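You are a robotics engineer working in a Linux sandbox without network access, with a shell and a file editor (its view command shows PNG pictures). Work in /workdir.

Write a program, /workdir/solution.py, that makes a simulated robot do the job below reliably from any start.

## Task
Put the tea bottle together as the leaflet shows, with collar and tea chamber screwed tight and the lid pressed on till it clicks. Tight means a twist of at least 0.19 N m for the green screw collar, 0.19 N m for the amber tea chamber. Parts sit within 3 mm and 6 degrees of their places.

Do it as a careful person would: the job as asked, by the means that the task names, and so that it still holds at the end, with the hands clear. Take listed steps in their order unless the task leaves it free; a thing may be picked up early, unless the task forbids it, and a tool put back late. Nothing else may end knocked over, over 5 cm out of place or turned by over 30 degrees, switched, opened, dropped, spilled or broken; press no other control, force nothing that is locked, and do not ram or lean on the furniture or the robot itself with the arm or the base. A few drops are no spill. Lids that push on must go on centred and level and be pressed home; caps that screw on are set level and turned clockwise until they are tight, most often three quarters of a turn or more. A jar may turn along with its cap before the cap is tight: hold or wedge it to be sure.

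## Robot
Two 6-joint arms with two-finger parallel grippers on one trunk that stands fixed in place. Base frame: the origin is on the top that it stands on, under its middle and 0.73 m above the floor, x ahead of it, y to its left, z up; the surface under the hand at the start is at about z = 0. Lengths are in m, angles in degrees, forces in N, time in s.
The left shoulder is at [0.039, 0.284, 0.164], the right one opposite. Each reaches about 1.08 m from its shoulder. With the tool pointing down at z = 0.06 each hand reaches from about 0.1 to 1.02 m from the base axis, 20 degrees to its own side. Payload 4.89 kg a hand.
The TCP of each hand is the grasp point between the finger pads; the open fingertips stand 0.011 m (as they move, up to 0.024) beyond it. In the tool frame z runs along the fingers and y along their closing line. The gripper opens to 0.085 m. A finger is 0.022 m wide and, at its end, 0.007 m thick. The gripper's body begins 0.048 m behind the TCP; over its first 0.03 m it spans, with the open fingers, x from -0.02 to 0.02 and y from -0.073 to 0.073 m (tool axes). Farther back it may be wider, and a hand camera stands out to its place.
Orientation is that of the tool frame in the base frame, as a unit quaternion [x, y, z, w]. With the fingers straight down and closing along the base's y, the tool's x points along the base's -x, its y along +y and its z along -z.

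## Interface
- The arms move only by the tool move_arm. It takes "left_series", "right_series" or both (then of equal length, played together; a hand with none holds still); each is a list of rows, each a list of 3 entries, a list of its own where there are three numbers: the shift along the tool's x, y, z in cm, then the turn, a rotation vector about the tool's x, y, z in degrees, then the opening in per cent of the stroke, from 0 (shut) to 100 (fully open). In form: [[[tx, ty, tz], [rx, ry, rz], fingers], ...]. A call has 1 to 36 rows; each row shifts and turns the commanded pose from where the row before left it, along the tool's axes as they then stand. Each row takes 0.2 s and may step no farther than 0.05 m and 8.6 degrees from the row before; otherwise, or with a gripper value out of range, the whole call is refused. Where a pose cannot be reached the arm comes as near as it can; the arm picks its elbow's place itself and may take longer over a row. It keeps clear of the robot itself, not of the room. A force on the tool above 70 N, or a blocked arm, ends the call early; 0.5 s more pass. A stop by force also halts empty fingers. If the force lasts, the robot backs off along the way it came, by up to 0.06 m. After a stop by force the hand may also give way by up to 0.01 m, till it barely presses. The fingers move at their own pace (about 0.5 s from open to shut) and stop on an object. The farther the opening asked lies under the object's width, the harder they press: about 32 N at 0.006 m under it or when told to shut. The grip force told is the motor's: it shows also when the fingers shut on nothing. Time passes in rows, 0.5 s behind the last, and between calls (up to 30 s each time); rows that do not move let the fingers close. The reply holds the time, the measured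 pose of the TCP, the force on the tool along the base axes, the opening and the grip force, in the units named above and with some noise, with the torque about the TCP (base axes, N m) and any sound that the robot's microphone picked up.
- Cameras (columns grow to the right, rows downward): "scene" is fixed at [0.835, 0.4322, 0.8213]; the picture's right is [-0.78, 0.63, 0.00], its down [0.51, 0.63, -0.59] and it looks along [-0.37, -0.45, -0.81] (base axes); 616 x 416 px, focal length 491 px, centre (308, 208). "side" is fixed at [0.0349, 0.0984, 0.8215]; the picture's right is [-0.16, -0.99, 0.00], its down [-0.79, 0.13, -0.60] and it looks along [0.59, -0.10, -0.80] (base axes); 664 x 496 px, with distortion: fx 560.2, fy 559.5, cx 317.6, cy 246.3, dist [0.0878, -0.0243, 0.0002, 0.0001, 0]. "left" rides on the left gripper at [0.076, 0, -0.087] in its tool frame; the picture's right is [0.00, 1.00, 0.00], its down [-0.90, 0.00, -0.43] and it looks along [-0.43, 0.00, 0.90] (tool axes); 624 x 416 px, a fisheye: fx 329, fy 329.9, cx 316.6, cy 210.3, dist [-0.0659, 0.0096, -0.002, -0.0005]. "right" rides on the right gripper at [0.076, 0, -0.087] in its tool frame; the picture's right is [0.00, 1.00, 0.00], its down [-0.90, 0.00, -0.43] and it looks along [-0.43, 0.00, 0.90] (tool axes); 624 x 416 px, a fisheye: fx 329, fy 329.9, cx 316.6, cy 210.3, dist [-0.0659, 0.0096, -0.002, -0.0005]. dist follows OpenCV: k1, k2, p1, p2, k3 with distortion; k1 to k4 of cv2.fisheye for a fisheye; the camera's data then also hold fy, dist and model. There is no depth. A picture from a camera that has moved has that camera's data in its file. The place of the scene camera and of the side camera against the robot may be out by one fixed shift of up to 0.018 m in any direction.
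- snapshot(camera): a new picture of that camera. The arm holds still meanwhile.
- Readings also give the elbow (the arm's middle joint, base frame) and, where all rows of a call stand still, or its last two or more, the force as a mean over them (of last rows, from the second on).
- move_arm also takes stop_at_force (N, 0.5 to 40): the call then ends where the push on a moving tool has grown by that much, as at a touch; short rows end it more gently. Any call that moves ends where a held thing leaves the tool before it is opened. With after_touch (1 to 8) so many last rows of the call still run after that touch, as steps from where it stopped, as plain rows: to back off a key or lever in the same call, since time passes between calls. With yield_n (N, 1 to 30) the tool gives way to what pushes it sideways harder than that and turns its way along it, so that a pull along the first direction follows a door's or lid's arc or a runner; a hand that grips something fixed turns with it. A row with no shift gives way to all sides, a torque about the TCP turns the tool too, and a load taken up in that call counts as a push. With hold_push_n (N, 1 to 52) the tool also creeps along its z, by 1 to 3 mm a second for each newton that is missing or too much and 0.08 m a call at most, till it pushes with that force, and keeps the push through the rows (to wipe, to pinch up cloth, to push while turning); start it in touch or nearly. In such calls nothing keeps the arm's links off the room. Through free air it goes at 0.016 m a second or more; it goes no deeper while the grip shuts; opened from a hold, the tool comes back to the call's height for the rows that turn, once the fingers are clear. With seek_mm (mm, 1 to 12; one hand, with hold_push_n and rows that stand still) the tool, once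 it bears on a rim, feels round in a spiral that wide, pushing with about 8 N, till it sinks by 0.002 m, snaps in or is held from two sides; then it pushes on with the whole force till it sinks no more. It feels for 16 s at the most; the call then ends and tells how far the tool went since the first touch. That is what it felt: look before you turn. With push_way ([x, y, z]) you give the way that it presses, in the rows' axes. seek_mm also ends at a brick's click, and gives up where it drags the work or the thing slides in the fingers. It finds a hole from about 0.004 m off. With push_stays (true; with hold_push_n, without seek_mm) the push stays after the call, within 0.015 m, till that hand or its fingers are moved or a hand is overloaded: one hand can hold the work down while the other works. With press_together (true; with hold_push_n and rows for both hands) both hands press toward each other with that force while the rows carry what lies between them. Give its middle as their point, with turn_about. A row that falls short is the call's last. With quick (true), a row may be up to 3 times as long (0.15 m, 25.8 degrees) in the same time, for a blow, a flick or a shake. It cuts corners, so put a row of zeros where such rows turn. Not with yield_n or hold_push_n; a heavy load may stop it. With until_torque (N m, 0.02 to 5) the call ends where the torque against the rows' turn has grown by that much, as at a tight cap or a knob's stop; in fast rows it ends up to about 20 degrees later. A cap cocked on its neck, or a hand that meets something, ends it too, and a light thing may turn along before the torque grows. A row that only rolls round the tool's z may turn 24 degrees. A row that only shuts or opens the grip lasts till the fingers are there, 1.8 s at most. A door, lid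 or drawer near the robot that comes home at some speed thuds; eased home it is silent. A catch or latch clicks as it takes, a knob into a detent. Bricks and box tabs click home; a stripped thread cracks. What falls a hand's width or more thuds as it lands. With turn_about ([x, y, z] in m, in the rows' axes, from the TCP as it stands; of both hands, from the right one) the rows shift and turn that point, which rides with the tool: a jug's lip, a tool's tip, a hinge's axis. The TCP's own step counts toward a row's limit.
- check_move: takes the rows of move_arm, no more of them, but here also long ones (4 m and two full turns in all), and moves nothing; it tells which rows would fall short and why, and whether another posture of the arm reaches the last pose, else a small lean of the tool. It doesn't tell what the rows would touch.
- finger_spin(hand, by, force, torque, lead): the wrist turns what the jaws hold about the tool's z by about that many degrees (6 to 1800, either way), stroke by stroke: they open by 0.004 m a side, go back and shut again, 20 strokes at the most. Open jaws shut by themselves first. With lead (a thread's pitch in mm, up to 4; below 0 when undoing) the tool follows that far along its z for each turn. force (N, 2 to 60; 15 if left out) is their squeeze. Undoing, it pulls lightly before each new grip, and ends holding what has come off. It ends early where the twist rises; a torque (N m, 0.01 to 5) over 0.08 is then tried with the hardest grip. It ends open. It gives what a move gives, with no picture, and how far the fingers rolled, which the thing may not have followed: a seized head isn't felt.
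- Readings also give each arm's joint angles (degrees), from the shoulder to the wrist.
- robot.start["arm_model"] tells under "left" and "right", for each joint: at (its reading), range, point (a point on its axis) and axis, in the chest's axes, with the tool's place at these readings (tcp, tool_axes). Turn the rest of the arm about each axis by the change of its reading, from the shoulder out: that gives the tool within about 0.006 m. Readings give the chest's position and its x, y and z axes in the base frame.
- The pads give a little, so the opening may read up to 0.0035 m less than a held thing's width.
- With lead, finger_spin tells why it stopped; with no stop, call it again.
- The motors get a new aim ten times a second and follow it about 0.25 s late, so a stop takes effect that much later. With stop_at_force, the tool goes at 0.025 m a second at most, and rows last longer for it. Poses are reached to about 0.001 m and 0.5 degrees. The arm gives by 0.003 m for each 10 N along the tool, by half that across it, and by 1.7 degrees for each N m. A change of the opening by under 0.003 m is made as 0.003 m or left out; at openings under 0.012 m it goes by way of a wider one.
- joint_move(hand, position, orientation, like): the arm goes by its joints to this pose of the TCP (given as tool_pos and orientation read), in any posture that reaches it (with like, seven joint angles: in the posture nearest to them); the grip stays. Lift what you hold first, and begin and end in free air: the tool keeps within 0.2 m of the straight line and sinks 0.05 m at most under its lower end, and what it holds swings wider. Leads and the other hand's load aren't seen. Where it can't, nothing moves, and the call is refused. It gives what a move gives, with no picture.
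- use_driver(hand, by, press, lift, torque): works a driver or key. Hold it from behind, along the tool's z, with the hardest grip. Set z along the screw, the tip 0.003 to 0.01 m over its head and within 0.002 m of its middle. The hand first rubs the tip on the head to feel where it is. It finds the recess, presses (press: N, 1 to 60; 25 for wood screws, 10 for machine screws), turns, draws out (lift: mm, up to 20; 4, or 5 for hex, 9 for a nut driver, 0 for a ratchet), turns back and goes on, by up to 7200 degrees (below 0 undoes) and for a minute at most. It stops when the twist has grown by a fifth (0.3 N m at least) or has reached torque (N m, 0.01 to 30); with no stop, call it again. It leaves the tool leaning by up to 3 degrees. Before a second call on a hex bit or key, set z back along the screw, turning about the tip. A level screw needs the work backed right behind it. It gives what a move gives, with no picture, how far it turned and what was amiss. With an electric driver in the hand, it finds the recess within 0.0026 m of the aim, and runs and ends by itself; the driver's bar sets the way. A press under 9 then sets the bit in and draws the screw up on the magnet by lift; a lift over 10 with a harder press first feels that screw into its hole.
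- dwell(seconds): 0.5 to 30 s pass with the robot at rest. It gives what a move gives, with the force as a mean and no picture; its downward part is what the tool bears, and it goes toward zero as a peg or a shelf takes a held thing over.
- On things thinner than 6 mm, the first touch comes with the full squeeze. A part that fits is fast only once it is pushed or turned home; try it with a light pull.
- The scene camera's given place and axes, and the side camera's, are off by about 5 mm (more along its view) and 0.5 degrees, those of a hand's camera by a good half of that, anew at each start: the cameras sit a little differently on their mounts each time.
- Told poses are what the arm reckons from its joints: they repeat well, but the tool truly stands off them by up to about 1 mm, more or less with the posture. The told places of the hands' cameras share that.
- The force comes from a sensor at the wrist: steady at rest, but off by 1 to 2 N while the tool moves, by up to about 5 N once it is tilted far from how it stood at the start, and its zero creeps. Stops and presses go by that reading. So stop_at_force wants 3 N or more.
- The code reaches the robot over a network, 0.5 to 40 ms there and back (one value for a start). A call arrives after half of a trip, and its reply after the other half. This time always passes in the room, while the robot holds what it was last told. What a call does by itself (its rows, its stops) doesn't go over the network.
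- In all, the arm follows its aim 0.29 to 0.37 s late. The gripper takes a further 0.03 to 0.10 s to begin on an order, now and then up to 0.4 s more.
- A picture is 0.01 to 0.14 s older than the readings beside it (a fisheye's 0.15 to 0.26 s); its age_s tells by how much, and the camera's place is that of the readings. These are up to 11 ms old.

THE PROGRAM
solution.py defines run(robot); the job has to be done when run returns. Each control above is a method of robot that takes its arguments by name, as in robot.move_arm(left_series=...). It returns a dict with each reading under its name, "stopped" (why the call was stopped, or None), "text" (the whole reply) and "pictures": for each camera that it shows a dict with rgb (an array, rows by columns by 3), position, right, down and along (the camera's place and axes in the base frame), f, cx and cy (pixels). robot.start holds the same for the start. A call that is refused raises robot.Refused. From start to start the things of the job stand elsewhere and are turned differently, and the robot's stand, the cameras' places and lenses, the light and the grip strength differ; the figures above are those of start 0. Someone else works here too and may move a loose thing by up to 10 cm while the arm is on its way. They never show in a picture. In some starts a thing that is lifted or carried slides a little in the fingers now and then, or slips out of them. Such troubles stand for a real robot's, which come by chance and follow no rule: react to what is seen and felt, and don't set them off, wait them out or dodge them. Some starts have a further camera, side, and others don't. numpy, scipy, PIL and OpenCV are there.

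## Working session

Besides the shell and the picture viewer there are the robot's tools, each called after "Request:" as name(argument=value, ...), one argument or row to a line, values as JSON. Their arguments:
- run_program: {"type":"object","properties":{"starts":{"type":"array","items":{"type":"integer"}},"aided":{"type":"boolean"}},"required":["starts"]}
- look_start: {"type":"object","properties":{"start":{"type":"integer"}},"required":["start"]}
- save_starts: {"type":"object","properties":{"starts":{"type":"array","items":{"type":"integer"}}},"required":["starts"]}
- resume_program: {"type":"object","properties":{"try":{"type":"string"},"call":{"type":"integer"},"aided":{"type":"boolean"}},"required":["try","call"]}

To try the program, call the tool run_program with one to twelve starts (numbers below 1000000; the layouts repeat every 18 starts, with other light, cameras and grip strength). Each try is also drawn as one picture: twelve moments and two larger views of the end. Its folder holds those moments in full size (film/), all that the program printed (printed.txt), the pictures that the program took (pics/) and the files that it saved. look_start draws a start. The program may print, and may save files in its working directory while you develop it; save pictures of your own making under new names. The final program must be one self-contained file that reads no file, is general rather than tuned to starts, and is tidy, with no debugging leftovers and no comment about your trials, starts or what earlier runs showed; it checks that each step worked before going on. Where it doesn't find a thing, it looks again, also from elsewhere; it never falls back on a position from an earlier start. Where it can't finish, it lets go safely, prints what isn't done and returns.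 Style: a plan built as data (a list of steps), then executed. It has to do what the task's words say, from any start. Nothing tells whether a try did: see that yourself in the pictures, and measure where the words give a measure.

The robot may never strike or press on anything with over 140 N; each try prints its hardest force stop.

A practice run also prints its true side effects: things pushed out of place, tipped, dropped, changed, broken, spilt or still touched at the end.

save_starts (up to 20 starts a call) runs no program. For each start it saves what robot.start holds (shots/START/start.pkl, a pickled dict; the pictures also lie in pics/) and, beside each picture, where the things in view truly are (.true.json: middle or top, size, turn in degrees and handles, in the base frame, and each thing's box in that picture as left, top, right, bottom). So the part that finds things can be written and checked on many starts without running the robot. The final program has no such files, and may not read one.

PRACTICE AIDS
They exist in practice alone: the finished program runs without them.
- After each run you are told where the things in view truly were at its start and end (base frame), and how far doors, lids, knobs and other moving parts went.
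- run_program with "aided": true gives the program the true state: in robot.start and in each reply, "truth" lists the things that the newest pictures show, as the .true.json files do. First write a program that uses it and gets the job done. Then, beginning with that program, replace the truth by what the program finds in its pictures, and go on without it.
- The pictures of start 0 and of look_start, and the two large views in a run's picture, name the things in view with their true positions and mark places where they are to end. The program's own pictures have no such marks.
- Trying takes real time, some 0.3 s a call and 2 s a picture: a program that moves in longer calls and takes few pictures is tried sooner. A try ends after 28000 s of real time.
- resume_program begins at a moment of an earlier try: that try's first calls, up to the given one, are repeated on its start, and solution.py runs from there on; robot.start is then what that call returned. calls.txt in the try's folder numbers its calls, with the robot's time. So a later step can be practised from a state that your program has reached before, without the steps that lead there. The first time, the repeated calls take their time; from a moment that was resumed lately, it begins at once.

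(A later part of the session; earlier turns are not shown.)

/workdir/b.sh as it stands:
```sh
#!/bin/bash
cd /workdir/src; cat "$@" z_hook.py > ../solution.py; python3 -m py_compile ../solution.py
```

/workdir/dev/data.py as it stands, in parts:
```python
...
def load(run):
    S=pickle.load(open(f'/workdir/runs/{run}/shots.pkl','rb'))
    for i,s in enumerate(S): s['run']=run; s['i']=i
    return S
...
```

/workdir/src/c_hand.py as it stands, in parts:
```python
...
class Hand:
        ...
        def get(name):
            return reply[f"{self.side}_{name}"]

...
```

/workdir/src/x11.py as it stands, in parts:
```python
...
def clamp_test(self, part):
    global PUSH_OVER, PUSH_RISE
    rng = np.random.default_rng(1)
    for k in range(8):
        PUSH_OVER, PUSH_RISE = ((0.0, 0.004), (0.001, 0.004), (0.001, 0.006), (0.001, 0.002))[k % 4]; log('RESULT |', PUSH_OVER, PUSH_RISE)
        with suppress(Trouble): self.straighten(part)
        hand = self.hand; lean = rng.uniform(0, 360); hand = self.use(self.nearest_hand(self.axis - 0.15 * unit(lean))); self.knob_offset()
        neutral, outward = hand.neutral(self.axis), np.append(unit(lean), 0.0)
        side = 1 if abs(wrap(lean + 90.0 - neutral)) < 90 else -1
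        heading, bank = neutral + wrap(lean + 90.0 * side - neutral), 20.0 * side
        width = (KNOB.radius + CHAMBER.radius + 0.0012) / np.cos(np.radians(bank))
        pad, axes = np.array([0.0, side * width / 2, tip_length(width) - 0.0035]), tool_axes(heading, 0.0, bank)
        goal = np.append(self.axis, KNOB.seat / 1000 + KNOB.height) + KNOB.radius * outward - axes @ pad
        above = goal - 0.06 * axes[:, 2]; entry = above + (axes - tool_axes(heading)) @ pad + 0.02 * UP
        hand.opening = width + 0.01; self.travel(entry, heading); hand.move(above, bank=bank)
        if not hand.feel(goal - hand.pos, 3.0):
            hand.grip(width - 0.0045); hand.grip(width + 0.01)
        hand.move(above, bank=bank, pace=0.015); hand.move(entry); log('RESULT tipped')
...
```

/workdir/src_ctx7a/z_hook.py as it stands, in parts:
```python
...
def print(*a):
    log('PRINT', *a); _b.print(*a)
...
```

```bash
cd /workdir; sed -n 451,890p src/d_job.py
```

```text
                continue
            self.hand.opening, views = max(0.055, grasp.grip.clear), []
            for over in (0.13, 0.045):
                self.travel([*grasp.place[:2], pose.middle[2] + part.depth(-pose.axis) + over], grasp.heading, grasp.pitch)
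                views.append(self.hand.look())
            seen = self.spot(views, part, pose)
            if seen is None:
                self.lost.add(part)
                continue
            self.poses[part] = seen
            if seen.score and np.linalg.norm(seen.middle - pose.middle) < 0.01 and np.linalg.norm(seen.axis - pose.axis) < 0.1:
                return self.grasp_at(part, grasp.heading, grasp.pitch)
        raise Trouble(f"no steady sight of the {part.name}")

    def take(self, part, grasp):
        """Take hold of a part."""
        hand, grip, pose = self.hand, grasp.grip, self.poses[part]
        self.tried_headings.append(grasp.heading)
        hand.opening = grip.clear
        top = pose.middle[2] + part.depth(-pose.axis)
        above = top + 0.005 + tip_length(grip.clear) + 0.011 * abs(np.sin(np.radians(grasp.pitch)))
        self.travel([*grasp.place[:2], above], grasp.heading, grasp.pitch)
        hand.settle(grasp.place[:2], 0.0005)
        if grip is FLAT_RING:
            hand.sink(grasp.place[2] - 0.003, 3.0)
            hand.rise(hand.pos[2] + 0.0007)
        elif hand.sink(grasp.place[2], 4.0) and hand.pos[2] > grasp.place[2] + 0.005:
            raise Trouble(f"the fingers met something on their way down to the {part.name}")
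        if grip is GRIPS[RING]:
            return self.coax_ring(grasp)
        hand.grip(grip.asked)
        if grip not in (FLAT_RING, TURNING[SLEEVE]) and not hand.holds(grip.width):
            raise Trouble(f"the fingers missed the {part.name}")
        held = hand.carried(pose)
        held.middle[1], held.axis[1] = -grip.aside, 0.0
        self.load = Load(part, grip, Pose(held.middle, held.axis / np.linalg.norm(held.axis)))

    def coax_ring(self, grasp):
        """Find the opening at which the soft ring is held but not squeezed against its post, and lift it off."""
        hand, grip, rest = self.hand, GRIPS[RING], self.poses[RING]
        opening, met = grip.asked, False
        for _ in range(24):
            hand.grip(opening)
            squeeze = hand.mean_squeeze()
            if squeeze > 1.3:
                opening, met = opening + 0.0005, True
            elif squeeze < 0.2 and not met:
                opening -= 0.0003
            else:
                expected = hand.carried(rest)
                hand.shift(0.008 * UP, 0.003)
                seen = match([hand.look()], RING, hand.seen_at(expected), ANYWAY, LEVEL, 12)
                if seen.score > SURE and seen.middle[2] > rest.middle[2] + 0.0055 and seen.tilt < rest.tilt + 4:
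                    self.load = Load(RING, grip, hand.carried(seen))
                    return
                hand.shift(-0.008 * UP, 0.003)
                opening -= 0.00025
            hand.grip(grip.clear)
            if opening < 0.039:
                break
            hand.settle(grasp.place[:2], 0.0005)
        raise Trouble("the ring doesn't come off its post")

    def stand_up(self, part):
        """Move a toppled or hemmed-in part to a free place; one that is upside down is first laid on its side."""
        pose, grip = self.poses[part], TURNING[part]
        pads = pose.middle + pose.axis * (grip.tips - part.height / 2)
        floor = max(0.0, pose.middle[2] - part.depth(pose.axis))
        grasps = []
        for heading in (pose.lean, pose.lean + 180.0) if 6 < pose.tilt < 174 else range(0, 360, 15):
            lean = np.degrees(np.arctan2(pose.axis[:2] @ unit(heading), pose.axis[2]))
            for pitch in range(-50, 61, 5):
                axes = tool_axes(heading, pitch)
                tips = pads + 0.007 * axes[:, 2]
                tips -= axes[:, 2] * max(0.0, floor + 0.002 + 0.011 * abs(axes[2, 0]) - tips[2]) / -axes[2, 2]
                costs = [cost for _, cost in releases(part, pitch + lean)]
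                if costs and (tips - pads) @ axes[:, 2] > 0.0:
                    place = tips - axes[:, 2] * tip_length(grip.width)
                    grasps.append(Grasp(grip, place, heading, pitch, min(costs) + steepness(pitch)))
        self.lost.add(part)
        self.take(part, self.choose(part, grasps))
        self.hand.shift(0.05 * UP)
        if part is not SLEEVE:      # which is squashed out of shape
            self.measure_load(self.hand.look())
        self.set_down()

    def set_down(self):
        """Put the load down at a free place: upright if the hand can swing that far, else on its side."""
        hand, load = self.hand, self.load
        spots = [home.xy for other, home in self.homes.items() if other not in (BODY, RING) and all(
            np.linalg.norm(home.xy - there.xy) > 0.06 for part, there in self.poses.items() if part is not load.part)]
        ways = []
        for spot, heading, (pitch, cost) in product(spots or [hand.pos[:2]], range(0, 360, 15),
                                                    releases(load.part, load.upright) or [(0.0, 0.0)]):
            axes = tool_axes(heading, pitch)
            place = np.append(spot, FLOORS[1] + load.part.depth(axes @ load.pose.axis)) - axes @ load.pose.middle
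            ways.append(Grasp(load.grip, place, heading, pitch, cost + 0.02 * np.linalg.norm(spot - hand.pos[:2])))
        way = self.choose(load.part, ways, [hand])
        self.travel(way.place + 0.02 * UP, way.heading, way.pitch, 0.06)
        hand.sink(way.place[2] - 0.008, 3.0)
        hand.grip(load.grip.clear)
        self.lose()
        hand.shift(0.05 * UP, 0.02)

    def measure_load(self, view):
        """Put the load's pose in the fingers right from a view; gives it in the base frame."""
        hand, part = self.hand, self.load.part
        expected = hand.seen_at(self.load.pose)
        view.screens = []
        steady = match([view], part, expected)
        free = best(match([view], part, Pose(expected.middle - slid * UP, expected.axis), ANYWAY, [hand.rot[:, 1]], 8)
                    for slid in (0.0, 0.004, 0.008))
        pose = steady if steady.score > 0.85 * free.score and self.load.grip not in TURNING.values() else free
        if pose.score < 0.25:
            raise Trouble(f"the {part.name} doesn't show in the fingers")
        self.load.pose = hand.carried(pose)
        return pose

    # ------------------------------------------------------------ joining

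    def line_up(self):
        """Bring the load exactly over the bottle; gives the TCP's offset from its foot."""
        hand, load, part, steady = self.hand, self.load, self.load.part, False
        for number in range(6):
            heading = hand.neutral(self.axis)
            offset = -tool_axes(heading, load.upright) @ (load.pose.middle - load.pose.axis * part.height / 2)
            hang = max(offset[2], tip_length(hand.width))
            place = [*(self.axis + offset[:2] - 0.06 * unit(heading)), self.bottle.height + hang + 0.02]
            self.travel(place, heading, load.upright, hang - 0.005)
            view = hand.look()
            pose = self.measure_load(view)
            view.screens = [(part, pose)]
            error = self.spot_bottle([view], [self.bottle])
            if error is None:
                self.lost.add(BODY)
                raise Trouble("the bottle isn't where it was")
            if steady and error < 0.001 + 0.0003 * number and abs(load.upright - hand.pitch) < 2.5:
                break
            steady = error < 0.01
        else:
            raise Trouble(f"the {part.name} doesn't line up with the bottle")
        target = self.axis
        if part in RECEIVERS:
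            receiver = RECEIVERS[part]
            view.screens.append(self.standing_bottle())
            target = match([view], receiver, standing(receiver, target, receiver.seat / 1000), widest=2).xy
        offset = hand.pos - (pose.middle - pose.axis * part.height / 2)
        hand.move([*(target + offset[:2]), hand.pos[2]])
        hand.move([*(target + offset[:2]), self.bottle.height + max(offset[2], tip_length(hand.width)) + 0.005])
        hand.settle(target + offset[:2])
        return offset

    def lower(self, part, offset):
        """Let a part that is lined up down onto the bottle, and let go."""
        hand, rest = self.hand, part.seat / 1000 + PROUD.get(part, 0.0)
        tips = tip_length(hand.width)
        if part is SLEEVE:          # the inner finger has to stay over the body; the sleeve glides the rest
            blocked = hand.sink(BODY.height + tips + 0.003, 5.0)
        elif part is RING:
            spread = hand.width < 0.03
            blocked = hand.sink((self.bottle.height if spread else part.seat / 1000) + tips + 0.001, 3.0) and hand.pos[2] - offset[2] > rest + 0.005
        else:
            touched = hand.sink(rest + offset[2] - 0.005, 4.0, 0.011)
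            blocked = not touched or hand.pos[2] - offset[2] > rest + (0.007 if part is DISC else 0.0047)
        if blocked:
            hand.shift(0.01 * UP)
            return False
        hand.grip(FLAT_RING.clear if part is RING and spread else GRIPS[part].clear)
        self.lose()
        hand.shift(0.015 * UP)
        return True

    def put(self, part):
        """Fetch a part and set it in its place on the bottle."""
        if BODY in self.lost:
            self.search(BODY, [self.bottle])
        self.take(part, self.approach(part))
        for _ in range(3):
            if self.lower(part, self.line_up()):
                return
        raise Trouble(f"the {part.name} doesn't go onto the bottle")

    def inspect(self, part, foot):
        """Look for a part on the bottle with its foot near a height; gives how far it is aside, over that and tilted."""
        whole = assembly([*self.fitted, replace(part, seat=1000 * foot)])
        views = self.face_bottle([whole, self.bottle], [-50.0, 50.0])
        for view in views:
            view.screens = [self.standing_bottle()]

        def fit(axis, over):
            middle = np.append(self.axis, foot + over) + axis * part.height / 2
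            return match(views, part, Pose(middle, axis), ANYWAY, LEVEL, 8, coloured=part is RING)

        pose = best(fit(UP, over) for over in ((0.0,) if part is DISC else (0.0, 0.005, 0.01)))
        if pose.score < (0.4 if part is RING else 0.33) or pose.tilt > 10:
            tilts = (10, 25, 40, 55) if part is DISC else (10, 25)
            pose = best([pose] + [fit(leaning(tilt, heading), over)
                                  for tilt, heading, over in product(tilts, range(0, 360, 40), (-0.004, 0.004, 0.012))])
        if pose.score < 0.3:
            self.placed.discard(part)
            self.lost.add(part)
            raise Trouble(f"the {part.name} isn't on the bottle")
        self.poses[part] = pose
        self.lost.discard(part)
        return np.linalg.norm(pose.xy - self.axis), pose.middle[2] - foot - part.height / 2, pose.tilt

    def in_place(self, part):
        """Whether a part sits on the bottle as it should before it is driven home."""
        if np.linalg.norm(self.poses[part].xy - self.axis) > 0.08:
            return False
        aside, over, tilt = self.inspect(part, part.seat / 1000 + PROUD.get(part, 0.0))
        if part is RING:
            good = aside < 0.012 and tilt < 35
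        else:
            good = aside < 0.003 and abs(over) < 0.0045 and tilt < (10.0 if part is DISC else 6.0)
        if good:
            self.tried_headings = []
            self.placed.add(part)
            if part not in PROUD:
                self.fit(part)
        return good

    def is_home(self, part):
        """Whether a part is down on its seat and was driven there."""
        aside, over, tilt = self.inspect(part, part.seat / 1000)
        if part is not RING and (aside > 0.003 or tilt > 4.5):
            self.placed.discard(part)
        elif over < 0.0045 and tilt < 7.0 and (part is RING or part in self.driven):
            self.fit(part)
        return part in self.fitted

    def fit(self, part):
        del self.poses[part]
        self.fitted.append(part)
        self.bottle = assembly(self.fitted)

    def lose(self):
        """Note that the load has left the fingers where the hand is."""
        self.poses[self.load.part] = Pose(np.append(self.hand.seen_at(self.load.pose).xy, 0.0))
        self.lost.add(self.load.part)
        self.load = None

    def let_go(self):
        """Get the hand empty and clear after a mishap."""
        hand = self.hand
        if self.load and not hand.dropped:
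            return self.set_down()
        if self.load:
            self.lose()
        if hand.squeeze > 5.0:
            hand.grip(hand.width + 0.012)
        hand.shift(0.04 * UP)

    def regrip(self, part, foot, turn, tips, asked):
        """Take hold of a part on the bottle afresh, with the wrist wound back; gives the height of its foot."""
        hand, width = self.hand, GRIPS[part].width
        hand.opening = GRIPS[part].clear
        heading = hand.neutral(self.axis) + turn
        above = [*self.axis, foot + max(tips + 0.012, part.height - 0.02) + tip_length(width)]
        hand.move([*self.axis, max(hand.pos[2], above[2])])
        hand.roll(hand.heading - heading)
        hand.move(above, heading, 0.0)
        pose = match([hand.look()], part, standing(part, self.axis, foot), ANYWAY, widest=8)
        if pose.score < 0.25:
            raise Trouble(f"the {part.name} doesn't show on the bottle")
        self.poses[BODY] = standing(BODY, pose.xy, 0.0)
        hand.settle(pose.xy, 0.0005)
        hand.sink(foot + tips + tip_length(width), 6.0)
        hand.grip(asked)
        return pose.middle[2] - part.height / 2

    def screw(self, part):
        """Run a part down its thread, then tighten it with the bottle pressed onto the table so that it can't turn along."""
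        hand, grip, seat = self.hand, GRIPS[part], part.seat / 1000
        foot, torque = seat + PROUD[part], 0.12
        for _ in range(6):
            foot = self.regrip(part, foot, 155.0, grip.tips, grip.asked)
            begin = hand.pos[2]
            hand.roll(310.0, 12.0, hold_push_n=14.0, until_torque=torque)
            snug = "torque" in (hand.stopped or "")
            foot = max(seat, foot + hand.pos[2] - begin)
            self.poses[BODY] = standing(BODY, hand.pos[:2], 0.0)
            hand.grip(grip.clear)
            hand.shift(0.012 * UP)
            if snug and foot < seat + 0.0025:
                break
            torque += 0.03 * snug
        shoulder = part.tubes[0][3] / 1000 + (0.002 if part is COLLAR else 0.0)
        self.regrip(part, seat, 60.0, shoulder + 0.001, 0.03)
        hand.push(36.0, 10)
        hand.roll(70.0, 2.0, hold_push_n=36.0, until_torque=0.36)
        if "torque" in (hand.stopped or ""):
            self.driven.add(part)
        hand.grip(grip.clear)
        hand.shift(0.02 * UP)

    def ease_down(self, part):
        """Push the ring down the basket's neck with the fingertips, from two sides; if it hangs askew, gather it first."""
        hand, pose, seat = self.hand, self.poses[part], part.seat / 1000
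        above = self.bottle.height + 0.035
        askew = np.linalg.norm(pose.xy - self.axis) > 0.0015 or pose.tilt > 15
        for gather, turn in [(True, 45.0), (True, -45.0)] * bool(askew) + [(False, -45.0), (False, 45.0)]:
            hand.opening = 0.068 if gather else 0.0362
            hand.move([*self.axis, above], hand.neutral(self.axis) + turn)
            hand.settle(self.axis, 0.0005)
            if gather:
                hand.sink(seat + 0.002 + tip_length(0.042), 4.0)
                hand.grip(0.0425)
                hand.grip(0.055)
            else:
                hand.sink(seat + part.height + tip_length(hand.opening) - 0.007, 15.0)
            with suppress(Trouble):     # fingers wedged in the ring feel its going as a slip
                hand.rise(above)
            hand.rise(above)

    def knob_offset(self):
        """How far the disc's knob stands off the bottle's axis, seen from straight above through the chamber."""
        hand = self.hand
        for turn in (0.0, 60.0, -60.0):
            hand.opening, heading = STROKE, hand.neutral(self.axis) + turn
            self.travel([*(self.axis - 0.07 * unit(heading)), self.bottle.height + 0.04], heading, hang=0.015)
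            views = [hand.look()]
            rim = match(views, CHAMBER, standing(CHAMBER, self.axis, CHAMBER.seat / 1000), widest=8)
            knob = best(match(views, KNOB, standing(KNOB, rim.xy + 0.002 * unit(way), KNOB.seat / 1000))
                        for way in range(0, 360, 90))
            if rim.score > 0.28 and knob.score > 0.35:
                self.poses[BODY] = standing(BODY, rim.xy, 0.0)
                return knob.xy - rim.xy
            self.face_bottle([self.bottle], [turn])
        raise Trouble("the disc's knob doesn't show")

    def straighten(self, part):
        """The loose disc may have tipped in its seat: one slanted finger pushes its knob back and a little upward."""
        for allowed in (0.001, 0.001, 0.0012, 0.0014, 0.0016, 0.002):
            offset = self.knob_offset()
            if np.linalg.norm(offset) < allowed:
                return
            lean = np.degrees(np.arctan2(offset[1], offset[0]))
            hand = self.nearest_hand(self.axis - 0.15 * unit(lean))
            if hand is not self.hand:
                self.use(hand)
                continue
            neutral, outward = hand.neutral(self.axis), np.append(unit(lean), 0.0)
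            side = 1 if abs(wrap(lean + 90.0 - neutral)) < 90 else -1
            heading, bank = neutral + wrap(lean + 90.0 * side - neutral), 20.0 * side
            pad, axes = np.array([0.0, side * STROKE / 2, tip_length(STROKE) - 0.0025]), tool_axes(heading, 0.0, bank)
            goal = np.append(self.axis, KNOB.seat / 1000 + KNOB.height) + (KNOB.radius - PUSH_OVER) * outward - axes @ pad
            beside = goal + (0.005 + PUSH_OVER) * outward - PUSH_RISE * UP
            above = beside - 0.05 * axes[:, 2]
            entry = above + (axes - tool_axes(heading)) @ pad + 0.01 * UP
            self.travel(entry, heading)
            hand.move(above, bank=bank)
            if not hand.feel(beside - hand.pos, 3.0):
                hand.feel(goal - hand.pos, 3.0)
                hand.feel(0.004 * outward, 3.0)
            hand.move(above, bank=bank, pace=0.015)
            hand.move(entry)
        raise Trouble(f"the {part.name} stays askew")

    def press(self, part):
        """Press the lid in its middle until it clicks."""
        hand, top = self.hand, part.seat / 1000 + PROUD[part] + part.height
        hand.opening = 0.0
        hand.move([*self.axis, top + 0.045])
        hand.grip(0.0)
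        hand.move([*self.axis, top + tip_length(0.0) + 0.006])
        hand.settle(self.axis, 0.0006)
        hand.sink(top + tip_length(0.0) - 0.004, 4.0, 0.01)
        for force in (20.0, 32.0, 42.0, 52.0):
            hand.push(force)
            if "snap" in hand.text or "click" in hand.text:
                self.driven.add(part)
                break
        hand.shift(0.03 * UP)


@dataclass(frozen=True)
class Step:
    title: str
    action: str             # the job's method that does it
    subject: object
    check: str = ""         # the job's method that looks whether it worked, unless the action sees that itself


PLAN = [
    Step("find the parts", "survey", PARTS),
    Step("calibrate the left camera", "calibrate", "left"),
    Step("calibrate the right camera", "calibrate", "right"),
    Step("slide the sleeve onto the body", "put", SLEEVE, "in_place"),
    Step("hang the basket in the body", "put", BASKET, "in_place"),
    Step("lay the ring on the basket", "put", RING, "in_place"),
    Step("push the ring down", "ease_down", RING, "is_home"),
    Step("set the collar on the body", "put", COLLAR, "in_place"),
    Step("screw the collar tight", "screw", COLLAR, "is_home"),
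    Step("lay the disc in the collar", "put", DISC, "in_place"),
    Step("set the chamber on the collar", "put", CHAMBER, "in_place"),
    Step("screw the chamber tight", "screw", CHAMBER, "is_home"),
    Step("see that the disc is still level", "straighten", DISC),
    Step("set the lid on the chamber", "put", LID, "in_place"),
    Step("press the lid home", "press", LID, "is_home"),
]
ATTEMPTS = 6


def attempt(job, step, method):
    """Call one of a step's methods; after a mishap the hand lets go and backs away."""
    try:
        return getattr(job, method)(step.subject) in (None, True)
    except (Trouble, job.robot.Refused) as trouble:
        print(f"{step.title}: {trouble}")
    for _ in range(3):
        with suppress(Trouble, job.robot.Refused):
            job.let_go()
            break
    return False


def perform(job, step):
    worked = attempt(job, step, step.action)
    return attempt(job, step, step.check) if step.check else worked


def run(robot):
    job, index, attempts = Job(robot), 0, [0] * len(PLAN)
    while index < len(PLAN) and attempts[index] < ATTEMPTS:
        step = PLAN[index]
        attempts[index] += 1
        if perform(job, step):
            index += 1
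        elif step.check == "is_home" and step.subject not in job.placed:
            index -= 1
    for hand in job.hands:
        with suppress(Trouble, robot.Refused):
            job.park(hand)
    left = [step.title for step in PLAN[index:]]
    print("not done: " + "; ".join(left) if left else "the bottle is put together")
```

```bash
cd /workdir; sed -i 's/((0.0, 0.004), (0.001, 0.004), (0.001, 0.006), (0.001, 0.002))\[k % 4\]/((0.002, 0.007), (0.001, 0.008), (0.002, 0.009))[k % 3]/; s/range(8)/range(9)/' src/x11.py; X=x11.py python3 rs.py 038_start403 "see that" 1; grep -n "KNOB\|^DISC\|^CHAMBER\|^COLLAR" src/b_see.py; cat rs.py; cat src/z_hook.py
```

```text
37:COLLAR = Part("collar", ((22, 25.5, 0, 28), (19.8, 20.9, 28, 42)),
40:DISC = Part("disc", ((0, 17.5, 1.5, 2), (17.5, 18.7, 1.8, 2), (0, 5.4, 2, 26.5), (0, 5.8, 26.5, 29.8)), ((18.7, 2), (5.8, 29.4)),
42:CHAMBER = Part("chamber", ((23, 26, 0, 51.6), (20.4, 22.6, 51.6, 59.8)),
48:KNOB = Part("knob", ((0, 5.8, 0, 3),), ((6.0, 2.9), (6.1, 2.2)), 167.4)     # the top of the disc's stem
# rs.py RUN title-part count: build a resuming solution
import sys,pickle,subprocess
subprocess.run('./b.sh a_head.py b_see.py c_hand.py d_job.py '+__import__('os').environ.get('X',''),shell=True,cwd='/workdir')
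st=[s for s in pickle.load(open(f'/workdir/runs/{sys.argv[1]}/states.pkl','rb')) if sys.argv[2] in s['title']][int(sys.argv[4]) if len(sys.argv)>4 else 0]
st['count']=int(sys.argv[3]) if len(sys.argv)>3 else 99
s=open('/workdir/solution.py').read().replace('RESUME = None','RESUME = '+repr(st)); open('/workdir/solution.py','w').write(s); print(st['title'],'call',st['n'])
calls=[l.split() for l in open(f'/workdir/runs/{sys.argv[1]}/calls.txt')]
print('resume at',max(int(c[0]) for c in calls if c[0].isdigit() and int(c[0])<=st['n'] and c[-1] in('dwell','move_arm')))


# ======== development harness ========
RESUME = None
import pickle as _pk, builtins as _b, traceback as _tb, time as _time
np.set_printoptions(precision=4, suppress=True, linewidth=200)
_log = open('log.txt', 'w')
def log(*a):
    _log.write(' '.join(str(x) for x in a).replace(', ', ',') + '\n'); _log.flush()
def print(*a):
    log('PRINT', *a); _b.print(*a)
ARM0 = {'left': {'at': [23.65, 15.11, 0.0, 73.91, 89.03, 90.0, 23.65], 'range': [[-170.0, 170.0], [-95.0, 112.0], [0.0, 0.0], [2.0, 164.0], [-66.0, 273.0], [-170.0, 170.0], [-175.0, 175.0]], 'point': [[0.06, 0.42, 0.0], [0.0046, 0.2936, 0.0], [0.0046, 0.2936, 0.0], [0.1587, 0.3691, 0.4103], [0.5177, 0.2119, 0.417], [0.4667, 0.0956, 0.417], [0.5584, 0.0554, 0.3171]], 'axis': [[0.0, 0.0, -1.0], [0.4012, 0.916, 0.0], [0.0, 0.0, 0.0], [0.4012, 0.916, 0.0], [-0.4012, -0.916, 0.0], [0.916, -0.4012, 0.0003], [-0.0002, 0.0001, 1.0]], 'tcp': [0.5584, 0.0554, 0.175], 'tool_axes': [[-1.0, 0.0001, -0.0002], [0.0001, 1.0, -0.0001], [0.0002, -0.0001, -1.0]]}, 'right': {'at': [-11.96, -6.85, 0.0, 95.12, 88.33, 90.14, -11.99], 'range': [[-170.0, 170.0], [-95.0, 112.0], [0.0, 0.0], [2.0, 164.0], [-66.0, 273.0], [-170.0, 170.0], [-175.0, 175.0]], 'point': [[0.06, -0.42, 0.0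], [0.0886, -0.285, 0.0], [0.0886, -0.285, 0.0], [0.0119, -0.4026, 0.422], [0.3952, -0.4839, 0.4339], [0.4215, -0.3596, 0.4339], [0.5194, -0.3806, 0.334]], 'axis': [[0.0, 0.0, 1.0], [0.2073, 0.9783, 0.0], [0.0, 0.0, 0.0], [0.2073, 0.9783, 0.0], [-0.2073, -0.9783, 0.0], [-0.9783, 0.2073, -0.0011], [0.0006, -0.0026, -1.0]], 'tcp': [0.5195, -0.381, 0.1919], 'tool_axes': [[-1.0, -0.0005, -0.0006], [-0.0005, 1.0, -0.0026], [0.0006, -0.0026, -1.0]]}}
class Spy:
    def __init__(s, robot):
        s.r = robot; s.start = dict({'arm_model': ARM0}, **robot.start); s.Refused = robot.Refused; s.truth = {}; s.shots = []; s.last = robot.start; s.n = 0; s.tag = ''
        s.note(robot.start)
    def note(s, rep):
        if 'left_tool_pos' in rep: s.last = rep
        for t in rep.get('truth') or []:
            n = t['name'].split()[-1] if 'tray' not in t['name'] else t['name'].split()[0]
            if 'tilt' not in t: continue
            o = s.truth.get(n)
            if o and (np.abs(np.subtract(o['centre'], t['centre'])).max() > (0.0005 if n in ('leaflet', 'grey', 'cream') else 0.0015) or abs(o['tilt'] - t['tilt']) > 1):
                log('     ~', n, t['centre'], 'tilt', t['tilt'], 'yaw', t['yaw']); s.shown = True
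                s.truth[n] = t
            elif o: o['now'] = t
            else: s.truth[n] = t
            s.truth[n]['now'] = {k: v for k, v in t.items() if k != 'now'}
        return rep
    def T(s, n): return s.truth[n]['now']
    def move_arm(s, **k):
        rep = s.r.move_arm(**k); s.n += 1
        h = 'left' if 'left_series' in k else 'right'; rows = k[h + '_series']
        R = Rotation.from_quat(rep[h + '_orientation']).as_matrix()
        extra = ' '.join(l for l in rep['text'].split('\n') if not l.startswith(('left_', 'right_', 'clock', 'chest', 'left joints', 'right joints')))
        extra = extra.replace("the force on the tool changed by as much as was asked; the commanded pose now lies on the row's line, as far along as the tool got", 'TOUCH').replace('; the commanded pose is now the measured one', '').replace('stopped in row ', 'r').replace(' (left hand)', '').replace(' (right hand)', '')
        opts = ' '.join('%s=%s' % (a.replace('stop_at_force', 'saf').replace('hold_push_n', 'push').replace('until_torque', 'ut'), v) for a, v in k.items() if 'series' not in a)
        log('#%d t%.0f %s n%d %s| %.1f %.1f %.1f h%.0f l%.1f F%s T%.2f c%.1f w%.1f g%.1f %s' % (s.n, rep['clock'], h[0].upper(), len(rows), opts, *(1000 * np.array(rep[h + '_tool_pos'])),
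            (np.degrees(np.arctan2(R[1, 1], R[0, 1])) + 90) % 360, np.degrees(np.arccos(min(1, -R[2, 2]))), rep[h + '_contact_force'], rep[h + '_torque'][2], rows[-1][2] * .85, 1000 * rep[h + '_grip_width'], rep[h + '_grasp_force'], extra[:300]))
        return s.note(rep)
    def check_move(s, **k):
        s.n += 1; return s.r.check_move(**k)
    def dwell(s, **k):
        s.n += 1; rep = s.r.dwell(**k)
        if 'heard' in rep['text'] or 'left the' in rep['text']: log('#%d dwell' % s.n, [l for l in rep['text'].split('\n') if 'heard' in l or 'left the' in l])
        return s.note(rep)
    def snapshot(s, camera):
        rep = s.note(s.r.snapshot(camera=camera)); s.n += 1
        pic = dict(rep['pictures'][camera]); pic['cam'] = camera; pic['tag'] = s.tag; pic['n'] = s.n
        pic['truth'] = {n: t['now'] for n, t in s.truth.items()}
        pic['seen'] = [t['name'].split()[-1] for t in rep.get('truth') or []]
        if camera in ('left', 'right'):
            pic['tool'] = (np.array(s.last[camera + '_tool_pos']), Rotation.from_quat(s.last[camera + '_orientation']).as_matrix()); pic['width'] = s.last[camera + '_grip_width']
        pic['png'] = cv2.imencode('.png', pic.pop('rgb'))[1]
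        s.shots.append(pic); log('#%d snap %s [%d] %s' % (s.n, camera, len(s.shots) - 1, s.tag))
        return rep
SPY = None
def _err(part, pose):
    t = SPY.truth.get(getattr(part, 'name', '')) if SPY else None
    if pose is None: return 'None'
    s = '%s tilt %.1f sc %.2f' % (np.round(pose.middle * 1000, 1), pose.tilt, pose.score)
    if t: s += ' ERR %s ttilt %s' % (np.round((pose.middle - t['now']['centre']) * 1000, 1), t['now']['tilt'])
    return s
def _wrap(name, after=None, head=False):
    f = getattr(Job, name, None)
    if f is None: return
    def g(self, *a, **k):
        global JOB
        JOB = self
        label = name + ' ' + ' '.join(getattr(x, 'name', x) for x in a if isinstance(x, (Part, str)))
        if head: log('=====' if head == 1 else '--', label); SPY.tag = label
        r = f(self, *a, **k)
        if after: log('     >', label, after(self, a, r))
        return r
    g.__name__ = name
    setattr(Job, name, g)
if 'Job' in globals():
    _wrap('survey', lambda j, a, r: ''.join('\n       %s %s' % (p.name, _err(p, q)) for p, q in j.poses.items()), 1)
    _wrap('calibrate', lambda j, a, r: '%s body %s' % (np.round(j.hand.mount * 1000, 1), _err(BODY, j.poses[BODY])), 1)
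    for _n in ('put', 'screw', 'press', 'ease_down', 'straighten'): _wrap(_n, None, 1)
    for _n in ('approach', 'take', 'lower', 'set_down', 'stand_up', 'let_go', 'coax_ring'): _wrap(_n, None, 2)
    _wrap('line_up', lambda j, a, r: np.round(r * 1000, 1), 2)
    _wrap('search', lambda j, a, r: _err(a[0], j.poses[a[0]]), 2)
    _wrap('spot', lambda j, a, r: _err(a[1], r))
    _wrap('measure_load', lambda j, a, r: j.load.part.name + ' ' + _err(j.load.part, r))
    _wrap('spot_bottle', lambda j, a, r: '%s %s' % (None if r is None else round(r * 1000, 1), _err(BODY, j.poses[BODY])))
    _wrap('inspect', lambda j, a, r: '%s | %.1f %.1f' % (_err(a[0], j.poses[a[0]]), r[0] * 1000, r[1] * 1000), 2)
    _wrap('knob_offset', lambda j, a, r: '%.1f true %s' % (np.linalg.norm(r) * 1000, SPY.T('disc')['tilt'] if 'disc' in SPY.truth else '?'))
    _wrap('regrip', lambda j, a, r: '%s want %.1f' % (r, a[1] * 1000))
    _wrap('choose', lambda j, a, r: '%s h%.0f p%.0f room %.1f at %s' % (j.hand.side, r.heading, r.pitch, r.room * 1000, np.round(r.place * 1000)))
_states = []
def _state(j):
    return dict(poses={p.name: (q.middle.tolist(), q.axis.tolist()) for p, q in j.poses.items()}, fitted=[p.name for p in j.fitted], mounts=[h.mount.tolist() for h in j.hands], hand=j.hand.side,
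                driven=[p.name for p in j.driven], opening=[h.opening for h in j.hands], homes={p.name: q.middle.tolist() for p, q in j.homes.items()}, lost=[p.name for p in j.lost], placed=[p.name for p in j.placed])
if 'perform' in globals():
    _perform = perform
    def perform(job, step):
        if RESUME and not _states:
            P = {p.name: p for p in PARTS}
            job.poses = {P[n]: Pose(np.array(a), np.array(b)) for n, (a, b) in RESUME['poses'].items()}
            for n in RESUME['fitted'][1:]: job.poses[P[n]] = None; job.fit(P[n])
            for h, m, o in zip(job.hands, RESUME['mounts'], RESUME['opening']): h.mount = np.array(m); h.opening = o
            job.hand = job.hands[RESUME['hand'] == 'right']; job.driven = {P[n] for n in RESUME['driven']}
            job.homes = {P[n]: Pose(np.array(a)) for n, a in RESUME['homes'].items()}; job.lost = {P[n] for n in RESUME['lost']}; job.placed = {P[n] for n in RESUME['placed']}
            SPY.n = RESUME['n']
        _states.append(dict(_state(job), title=step.title, n=SPY.n)); _pk.dump(_states, open('states.pkl', 'wb'))
        return _perform(job, step)
    if RESUME:
        _i = [s.title for s in PLAN].index(RESUME['title']); PLAN = PLAN[_i:_i + RESUME['count']]
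_run = run
if len(__import__('os').sched_getaffinity(0)) > 0: cv2.setNumThreads(1)
def run(robot):
    global SPY
    SPY = spy = Spy(robot); t0 = _time.process_time()
    try: _run(spy)
    except Exception:
        log(_tb.format_exc()); _b.print('EXC', _tb.format_exc()[-300:])
    finally:
        log('cpu %.0f' % (_time.process_time() - t0))
        _pk.dump(spy.shots, open('shots.pkl', 'wb'))Traceback (most recent call last):
  File "/workdir/rs.py", line 4, in <module>
    st=[s for s in pickle.load(open(f'/workdir/runs/{sys.argv[1]}/states.pkl','rb')) if sys.argv[2] in s['title']][int(sys.argv[4]) if len(sys.argv)>4 else 0]
       ~~~~~~~~~~~~~~~~~~~~~~~~~~~~~~~~~~~~~~~~~~~~~~~~~~~~~~~~~~~~~~~~~~~~~~~~~~~~~~~~~~~~~~~~~~~~~~~~~~~~~~~~~~~^^^^^^^^^^^^^^^^^^^^^^^^^^^^^^^^^^^^^^^^^^^^
IndexError: list index out of range
```

```bash
cd /workdir; python3 -c "
import pickle
for r in ('038_start403','039_start403'):
    print([(s['title'],s['n']) for s in pickle.load(open(f'runs/{r}/states.pkl','rb'))])"; sed -n 1,60p src/b_see.py
```

```text
[('find the parts', 0), ('calibrate the left camera', 18), ('calibrate the right camera', 36), ('slide the sleeve onto the body', 54), ('hang the basket in the body', 88), ('lay the ring on the basket', 124), ('push the ring down', 211), ('set the collar on the body', 240), ('screw the collar tight', 276), ('lay the disc in the collar', 330), ('set the chamber on the collar', 375), ('screw the chamber tight', 409), ('clamp test', 467), ('clamp test', 596), ('clamp test', 675), ('clamp test', 754), ('clamp test', 833), ('clamp test', 912)]
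[('clamp test', 596)]


# ---------------------------------------------------------------- the parts

@dataclass(frozen=True, eq=False)
class Part:
    """A solid of revolution. Sizes are in mm, heights from the part's own foot."""
    name: str
    tubes: tuple            # (inner radius, outer radius, from, to) of its opaque walls
    edges: tuple            # (radius, height) of the circles that show in a picture
    seat: float = 0.0       # height of its foot in the finished bottle
    colour: tuple = ()      # least and most redness and blueness
    lying: float = 90.0     # tilt at which it comes to rest on its side
    glass: tuple = ()       # its clear walls

    @property
    def height(self):
        return max(tube[3] for tube in self.tubes + self.glass) / 1000

    @property
    def radius(self):
        return max(tube[1] for tube in self.tubes) / 1000

    def depth(self, axis):
        """How far it reaches below its middle when its top points along an axis."""
        rims = np.array([(outer, z) for _, outer, *ends in self.tubes for z in ends]) / 1000
        return np.max(rims[:, 0] * np.hypot(*axis[:2]) - (rims[:, 1] - self.height / 2) * axis[2])


BODY = Part("body", ((0, 27.8, 0, 10.5),), ((27.8, 0), (27.8, 10.5), (24.5, 104.5), (20.9, 125), (16.6, 125)),
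            colour=((-0.45, -0.15), (-0.05, 0.05)), glass=((22, 24.5, 10.5, 104.5), (16.6, 20.9, 112, 125)))
SLEEVE = Part("sleeve", ((25.4, 28, 0, 55.3),), ((28, 0), (25.4, 0), (28, 55.3), (25.4, 55.3)),
              10, ((-1.6, -0.12), (-0.6, 0.2)))
BASKET = Part("basket", ((0, 13, 0, 4), (15, 16.8, 6, 51.5), (15, 19.4, 51.5, 52), (19.4, 20.4, 51.8, 52), (15.4, 16.6, 52, 63.2)),
              ((13, 0), (16.8, 7), (20.4, 52), (15.4, 63.2)), 75, ((-0.32, -0.05), (-0.02, 0.17)), 85)
RING = Part("ring", ((17.5, 20.9, 0, 3.4),), (), 127, ((0.12, -0.8), (0.65, 0.05)))
COLLAR = Part("collar", ((22, 25.5, 0, 28), (19.8, 20.9, 28, 42)),
              ((25.5, 0), (22, 0), (25.5, 28), (22.1, 30.1), (20.9, 42), (19.8, 42)),
              113, ((-0.55, -0.22), (-0.1, 0.05)))
DISC = Part("disc", ((0, 17.5, 1.5, 2), (17.5, 18.7, 1.8, 2), (0, 5.4, 2, 26.5), (0, 5.8, 26.5, 29.8)), ((18.7, 2), (5.8, 29.4)),
            141, ((-0.2, -0.05), (0.0, 0.14)), 114)
CHAMBER = Part("chamber", ((23, 26, 0, 51.6), (20.4, 22.6, 51.6, 59.8)),
               ((26, 0), (23, 0), (26, 51.6), (22.6, 51.6), (22.6, 59.8), (20.4, 59.8)),
               141, ((0.08, -0.55), (0.33, -0.18)))
LID = Part("lid", ((24.5, 26.9, 0, 13.5), (0, 25, 13.5, 15.9)),
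           ((26.9, 0), (24.5, 0), (24.5, 13.3), (26.9, 13.5), (25, 15.9), (21.1, 15.9)),
           193, ((-0.6, -0.17), (-0.15, 0.07)))
KNOB = Part("knob", ((0, 5.8, 0, 3),), ((6.0, 2.9), (6.1, 2.2)), 167.4)     # the top of the disc's stem
PARTS = (BODY, SLEEVE, BASKET, RING, COLLAR, DISC, CHAMBER, LID)


def assembly(parts):
    """The body with some parts in their seats, as one solid."""
    return Part("bottle",
                tuple((inner, outer, low + part.seat, high + part.seat)
                      for part in parts for inner, outer, low, high in part.tubes),
                tuple((radius, height + part.seat) for part in parts for radius, height in part.edges),
                glass=BODY.glass)
```

```bash
cd /workdir; X=x11.py python3 rs.py 038_start403 "clamp test" 1 1
```

```text
clamp test call 596
resume at 596
```

Request:
resume_program(
  try="038_start403",
  call=596,
  aided=true,
)

```text
start 403: the program ran to its end; ended at 1646 s after 530 calls; force stops 0; side effects: none; picture: runs/040_start403/film.png
truly, at the start (base frame, m): tea bottle body middle [0.184, 0.04, 0.063], turned -54.0 degrees; teal grip sleeve middle [0.238, 0.235, 0.034], turned -94.0 degrees; steel strainer basket middle [0.233, 0.159, 0.038], turned -94.0 degrees; orange seal ring middle [0.133, 0.166, 0.021], turned -94.0 degrees; steel sieve disc middle [0.143, -0.234, 0.022], turned -91.0 degrees; green screw collar middle [0.145, -0.158, 0.028], turned -91.0 degrees; amber tea chamber middle [0.245, -0.16, 0.037], turned -91.0 degrees; tea bottle lid middle [0.243, -0.236, 0.015], turned -91.0 degrees; tea bottle leaflet middle [0.478, -0.06, 0.133], turned -105.0 degrees
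truly, at the end (base frame, m): tea bottle body middle [0.179, 0.042, 0.063], turned -70.0 degrees; teal grip sleeve middle [0.18, 0.042, 0.038], turned -149.0 degrees; steel strainer basket middle [0.18, 0.041, 0.107], turned -130.0 degrees; steel sieve disc middle [0.18, 0.042, 0.156], turned -65.0 degrees; green screw collar middle [0.179, 0.042, 0.134], turned -107.0 degrees; amber tea chamber middle [0.179, 0.042, 0.171], turned -65.0 degrees; tea bottle lid middle [0.243, -0.236, 0.015], turned -91.0 degrees; tea bottle leaflet middle [0.478, -0.06, 0.133], turned -105.0 degrees; yellow t-shirt middle [0.383, 0.535, 0.011], its own corners (two of the hem, then the upper outer ends) [[0.493, 0.563, 0.013], [0.492, 0.487, 0.008], [0.413, 0.469, 0.009], [0.413, 0.598, 0.011]], the middle of its top edge [0.495, 0.54, 0.009], 28% lying open
the bottle is put together
```

```bash
cd /workdir; grep -h 'RESULT\|PRINT\|Error\|knob_off' runs/040*/log.txt | sed 's/.*knob_offset//' | tr '\n' ';' | sed 's/RESULT |/\n/g'
```

```text
 0.002 0.007;  2.9 true 8;  3.0 true 8;  2.8 true 8;  3.0 true 9;  3.0 true 9;  3.0 true 9;  3.1 true 9;RESULT tipped;
 0.001 0.008;  3.3 true 9;  3.1 true 9;  3.2 true 9;  3.1 true 9;  3.0 true 9;  2.2 true 7;  1.9 true 6;RESULT tipped;
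 0.002 0.009;  3.0 true 8;  3.0 true 8;  2.8 true 8;  2.9 true 9;  2.3 true 7;  2.6 true 8;  2.7 true 8;RESULT tipped;
 0.002 0.007;  1.2 true 4;  1.1 true 4;  1.2 true 4;  1.1 true 4;RESULT tipped;
 0.001 0.008;  3.4 true 9;  3.3 true 9;  3.2 true 9;  0.2 true 3;  0.2 true 3;RESULT tipped;
 0.002 0.009;  2.9 true 8;  1.2 true 4;  1.1 true 4;  1.1 true 4;RESULT tipped;
 0.002 0.007;  0.4 true 3;  0.4 true 3;RESULT tipped;
 0.001 0.008;  2.5 true 7;  2.3 true 7;  2.4 true 7;  2.7 true 8;  2.3 true 7;  2.5 true 8;  2.5 true 7;RESULT tipped;
 0.002 0.009;  0.7 true 3;  0.8 true 3;RESULT tipped;PRINT the bottle is put together;
```

```bash
cd /workdir; cat dev/dt.py; python3 dev/dt.py '03[3-7]*' | cut -c1-230
```

```text
import sys,glob,pickle,re,numpy as np
for d in sorted(glob.glob('/workdir/runs/'+sys.argv[1])):
    S=pickle.load(open(d+'/shots.pkl','rb')); o='';last=None
    for s in S:
        t=s['truth'].get('disc')
        if not t or t['centre'][2]<0.1 or t['centre'][2]>0.16: continue
        if s['tag']!=last: o+=' |'+s['tag'][:3]+s['tag'].split()[-1][:2]+':'; last=s['tag']
        o+=str(t['tilt']) if 'disc' in s['seen'] else '.'
    print(d[-12:],o)
s/033_start0 
s/033_start3 
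034_start200  |insdi:44 |appch:44 |linli:44 |insch:55 |scrch:5677 |insch:77 |strdi:73 |appli:33 |linli:33 |insli:6666
034_start201  |insdi:22 |appch:22 |linli:22 |insch:22 |scrch:2220 |insch:00 |strdi:0 |appli:00 |linli:00 |insli:0000
034_start202  |insdi:55 |appch:55 |linli:55 |insch:55 |scrch:5777 |insch:77 |strdi:7664 |appli:44 |linli:44 |insli:4444
034_start203  |insdi:00 |appch:00 |linli:00 |insch:00 |scrch:0011 |insch:11 |strdi:1 |appli:11 |linli:11 |insli:1111
034_start204  |insdi:00 |appch:00 |linli:00 |insch:22 |scrch:2333 |insch:33 |strdi:3 |appli:33 |linli:33 |insli:3333
034_start205  |insdi:66 |appch:66 |linli:66 |insch:55 |scrch:5668 |insch:88 |strdi:842 |appli:22 |linli:22 |insli:2233
034_start206  |insdi:00 |appch:00 |linli:00 |insch:11 |scrch:1101 |insch:11 |strdi:1 |appli:11 |linli:11 |insli:1111
034_start207  |insdi:22 |appch:22 |linli:22 |insch:11 |scrch:1111 |insch:22 |strdi:2 |appli:22 |linli:22 |insli:2222
034_start208  |insdi:00 |appch:00 |linli:00 |insch:88 |scrch:8888 |insch:88 |strdi:82 |appli:22 |linli:22 |insli:2222
034_start209  |insdi:22 |appch:22 |linli:22 |insch:22 |scrch:2222 |insch:00 |strdi:0 |appli:00 |linli:00 |insli:0000
034_start210  |insdi:44 |appch:44 |linli:44 |insch:55 |scrch:5666 |insch:66 |strdi:63 |appli:33 |linli:33 |insli:3344
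034_start211  |insdi:00 |appch:000 |linli:00 |insch:00 |scrch:0002 |insch:33 |strdi:3 |appli:33 |linli:33 |insli:3333
035_start300 
035_start301 
035_start302 
035_start303 
035_start304 
035_start305 
035_start306 
035_start307 
035_start308 
035_start309 
035_start310 
035_start311 
036_start400  |insdi:6644 |appch:444 |linli:44 |insch:44 |scrch:4445 |insch:66 |strdi:66665 |appli:55 |linli:55 |insli:6677
036_start401  |insdi:22 |appch:22 |linli:22 |insch:22 |scrch:2567 |insch:77 |strdi:772 |appli:22 |linli:22 |insli:2222
036_start402  |insdi:33 |appch:33 |linli:333 |insch:33 |scrch:3444 |insch:55 |strdi:53 |appli:33 |linli:33 |insli:3333
036_start403 
036_start404  |insdi:44 |appch:44 |linli:44 |insch:55 |scrch:5678 |insch:88 |strdi:844 |appli:44 |linli:44 |insli:4444
036_start405  |insdi:33 |appch:33 |linli:33 |insch:22 |scrch:2222 |insch:22 |strdi:2 |appli:22 |seali:22222222 |linli:22 |insli:2222
036_start406  |insdi:00 |appch:00 |linli:00 |insch:00 |scrch:0000 |insch:00 |strdi:0 |appli:00 |linli:00 |insli:0000
036_start407  |insdi:00 |appch:00 |linli:00 |insch:22 |scrch:2000 |insch:11 |strdi:1 |appli:11 |linli:11 |insli:1111
036_start408  |insdi:00 |appch:00 |linli:00 |insch:00 |scrch:0000 |insch:00 |strdi:0 |appli:00 |linli:00 |insli:0000
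036_start409  |insdi:00 |appch:00 |linli:00 |insch:00 |scrch:0000 |insch:00 |strdi:0 |appli:00 |seali:00000000 |linli:00 |insli:0000
036_start410  |insdi:00 |appch:00 |linli:00 |insch:00 |scrch:0011 |insch:11 |strdi:1 |appli:11 |linli:11 |insli:1111
036_start411  |insdi:33 |appch:33 |linli:33 |insch:33 |scrch:3332 |insch:22 |strdi:2 |appli:22 |linli:22 |insli:2222
037_start400  |insdi:222200440044441111773311
037_start403  |insdi:225522330022336633441188
037_start404  |insdi:5959
037_start405  |insdi:001100224422224433664242 |seadi:111111111111
```

```bash
cd /workdir; grep -h '> inspect disc' runs/03[4-7]*/log.txt | sed -E 's/.*\] tilt ([0-9.]+) sc.*ERR (\[.*\]) ttilt ([0-9]+) \| ([0-9.-]+) .*/\3 \1 \4/' | sort -n | awk '{printf "%s:%s/%s ", $1,$2,$3}'; echo; python3 - <<'E'
import pickle,glob,numpy as np
for d in sorted(glob.glob('runs/037_start40[035]')):
    S=pickle.load(open(d+'/shots.pkl','rb')); o=[]
    for s in S[::2]:
        t=s['truth'].get('disc'); c=s['truth'].get('collar')
        if t and c and 'inspect' in s['tag'] and t['centre'][2]>0.1: o.append((t['tilt'],tuple(np.round(1000*(np.array(t['centre'])-c['centre']),1).tolist())))
    print(o)
E
```

```text
0:0.1/0.7 0:0.5/0.4 0:0.7/0.5 0:0.8/0.4 0:0.9/1.3 0:1.0/0.4 0:1.0/0.4 0:1.1/0.3 0:1.3/0.4 0:1.3/0.7 0:1.4/0.5 0:1.4/0.8 0:1.6/0.4 0:1.6/0.5 0:1.6/0.5 1:0.4/0.3 1:0.7/0.6 1:1.1/0.3 1:1.2/1.2 1:1.5/0.4 2:1.1/0.9 2:1.2/0.3 2:1.5/0.5 2:1.5/1.2 2:2.0/0.2 2:2.3/0.5 2:2.8/0.4 2:2.8/0.7 2:2.8/1.2 2:3.1/0.5 2:3.3/0.4 2:3.7/0.4 3:1.4/1.2 3:1.9/0.6 3:2.0/1.2 3:2.3/0.3 3:2.5/0.5 3:2.7/0.7 3:3.1/0.4 3:3.3/1.5 4:3.6/0.5 4:3.9/1.2 4:4.1/0.1 4:4.3/0.0 4:4.4/0.4 4:4.7/0.4 4:5.1/0.6 4:5.2/0.4 4:5.5/0.9 4:5.6/0.6 5:3.1/1.7 5:3.9/0.1 6:1.8/1.3 6:5.5/0.5 6:5.8/0.7 6:6.1/0.5 7:6.9/1.0 8:6.3/2.2 42:35.4/3.2 59:29.5/3.0 
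[(2, (0.0, 0.0, 22.0)), (2, (0.0, 0.0, 22.0)), (0, (0.0, 0.0, 22.0)), (4, (0.0, 0.0, 22.0)), (0, (0.0, 0.0, 22.0)), (4, (0.0, 1.0, 22.0)), (4, (0.0, 0.0, 22.0)), (1, (0.0, 0.0, 22.0)), (1, (0.0, 0.0, 22.0)), (7, (1.0, 1.0, 22.0)), (3, (0.0, 0.0, 22.0)), (1, (0.0, 0.0, 22.0))]
[(2, (0.0, 0.0, 22.0)), (5, (0.0, 1.0, 22.0)), (2, (0.0, 0.0, 22.0)), (3, (0.0, 0.0, 22.0)), (0, (0.0, 0.0, 22.0)), (2, (0.0, 0.0, 22.0)), (3, (0.0, 0.0, 22.0)), (6, (0.0, 1.0, 22.0)), (3, (0.0, 0.0, 22.0)), (4, (1.0, 0.0, 22.0)), (1, (0.0, 0.0, 22.0)), (8, (1.0, 1.0, 22.0))]
[(0, (0.0, 0.0, 22.0)), (1, (0.0, 0.0, 22.0)), (0, (0.0, 0.0, 22.0)), (2, (0.0, -1.0, 22.0)), (4, (0.0, 0.0, 22.0)), (2, (0.0, 0.0, 22.0)), (2, (0.0, 0.0, 22.0)), (4, (0.0, -1.0, 22.0)), (3, (0.0, 0.0, 22.0)), (6, (-1.0, 0.0, 22.0)), (42, (3.0, 4.0, 23.0))]
```

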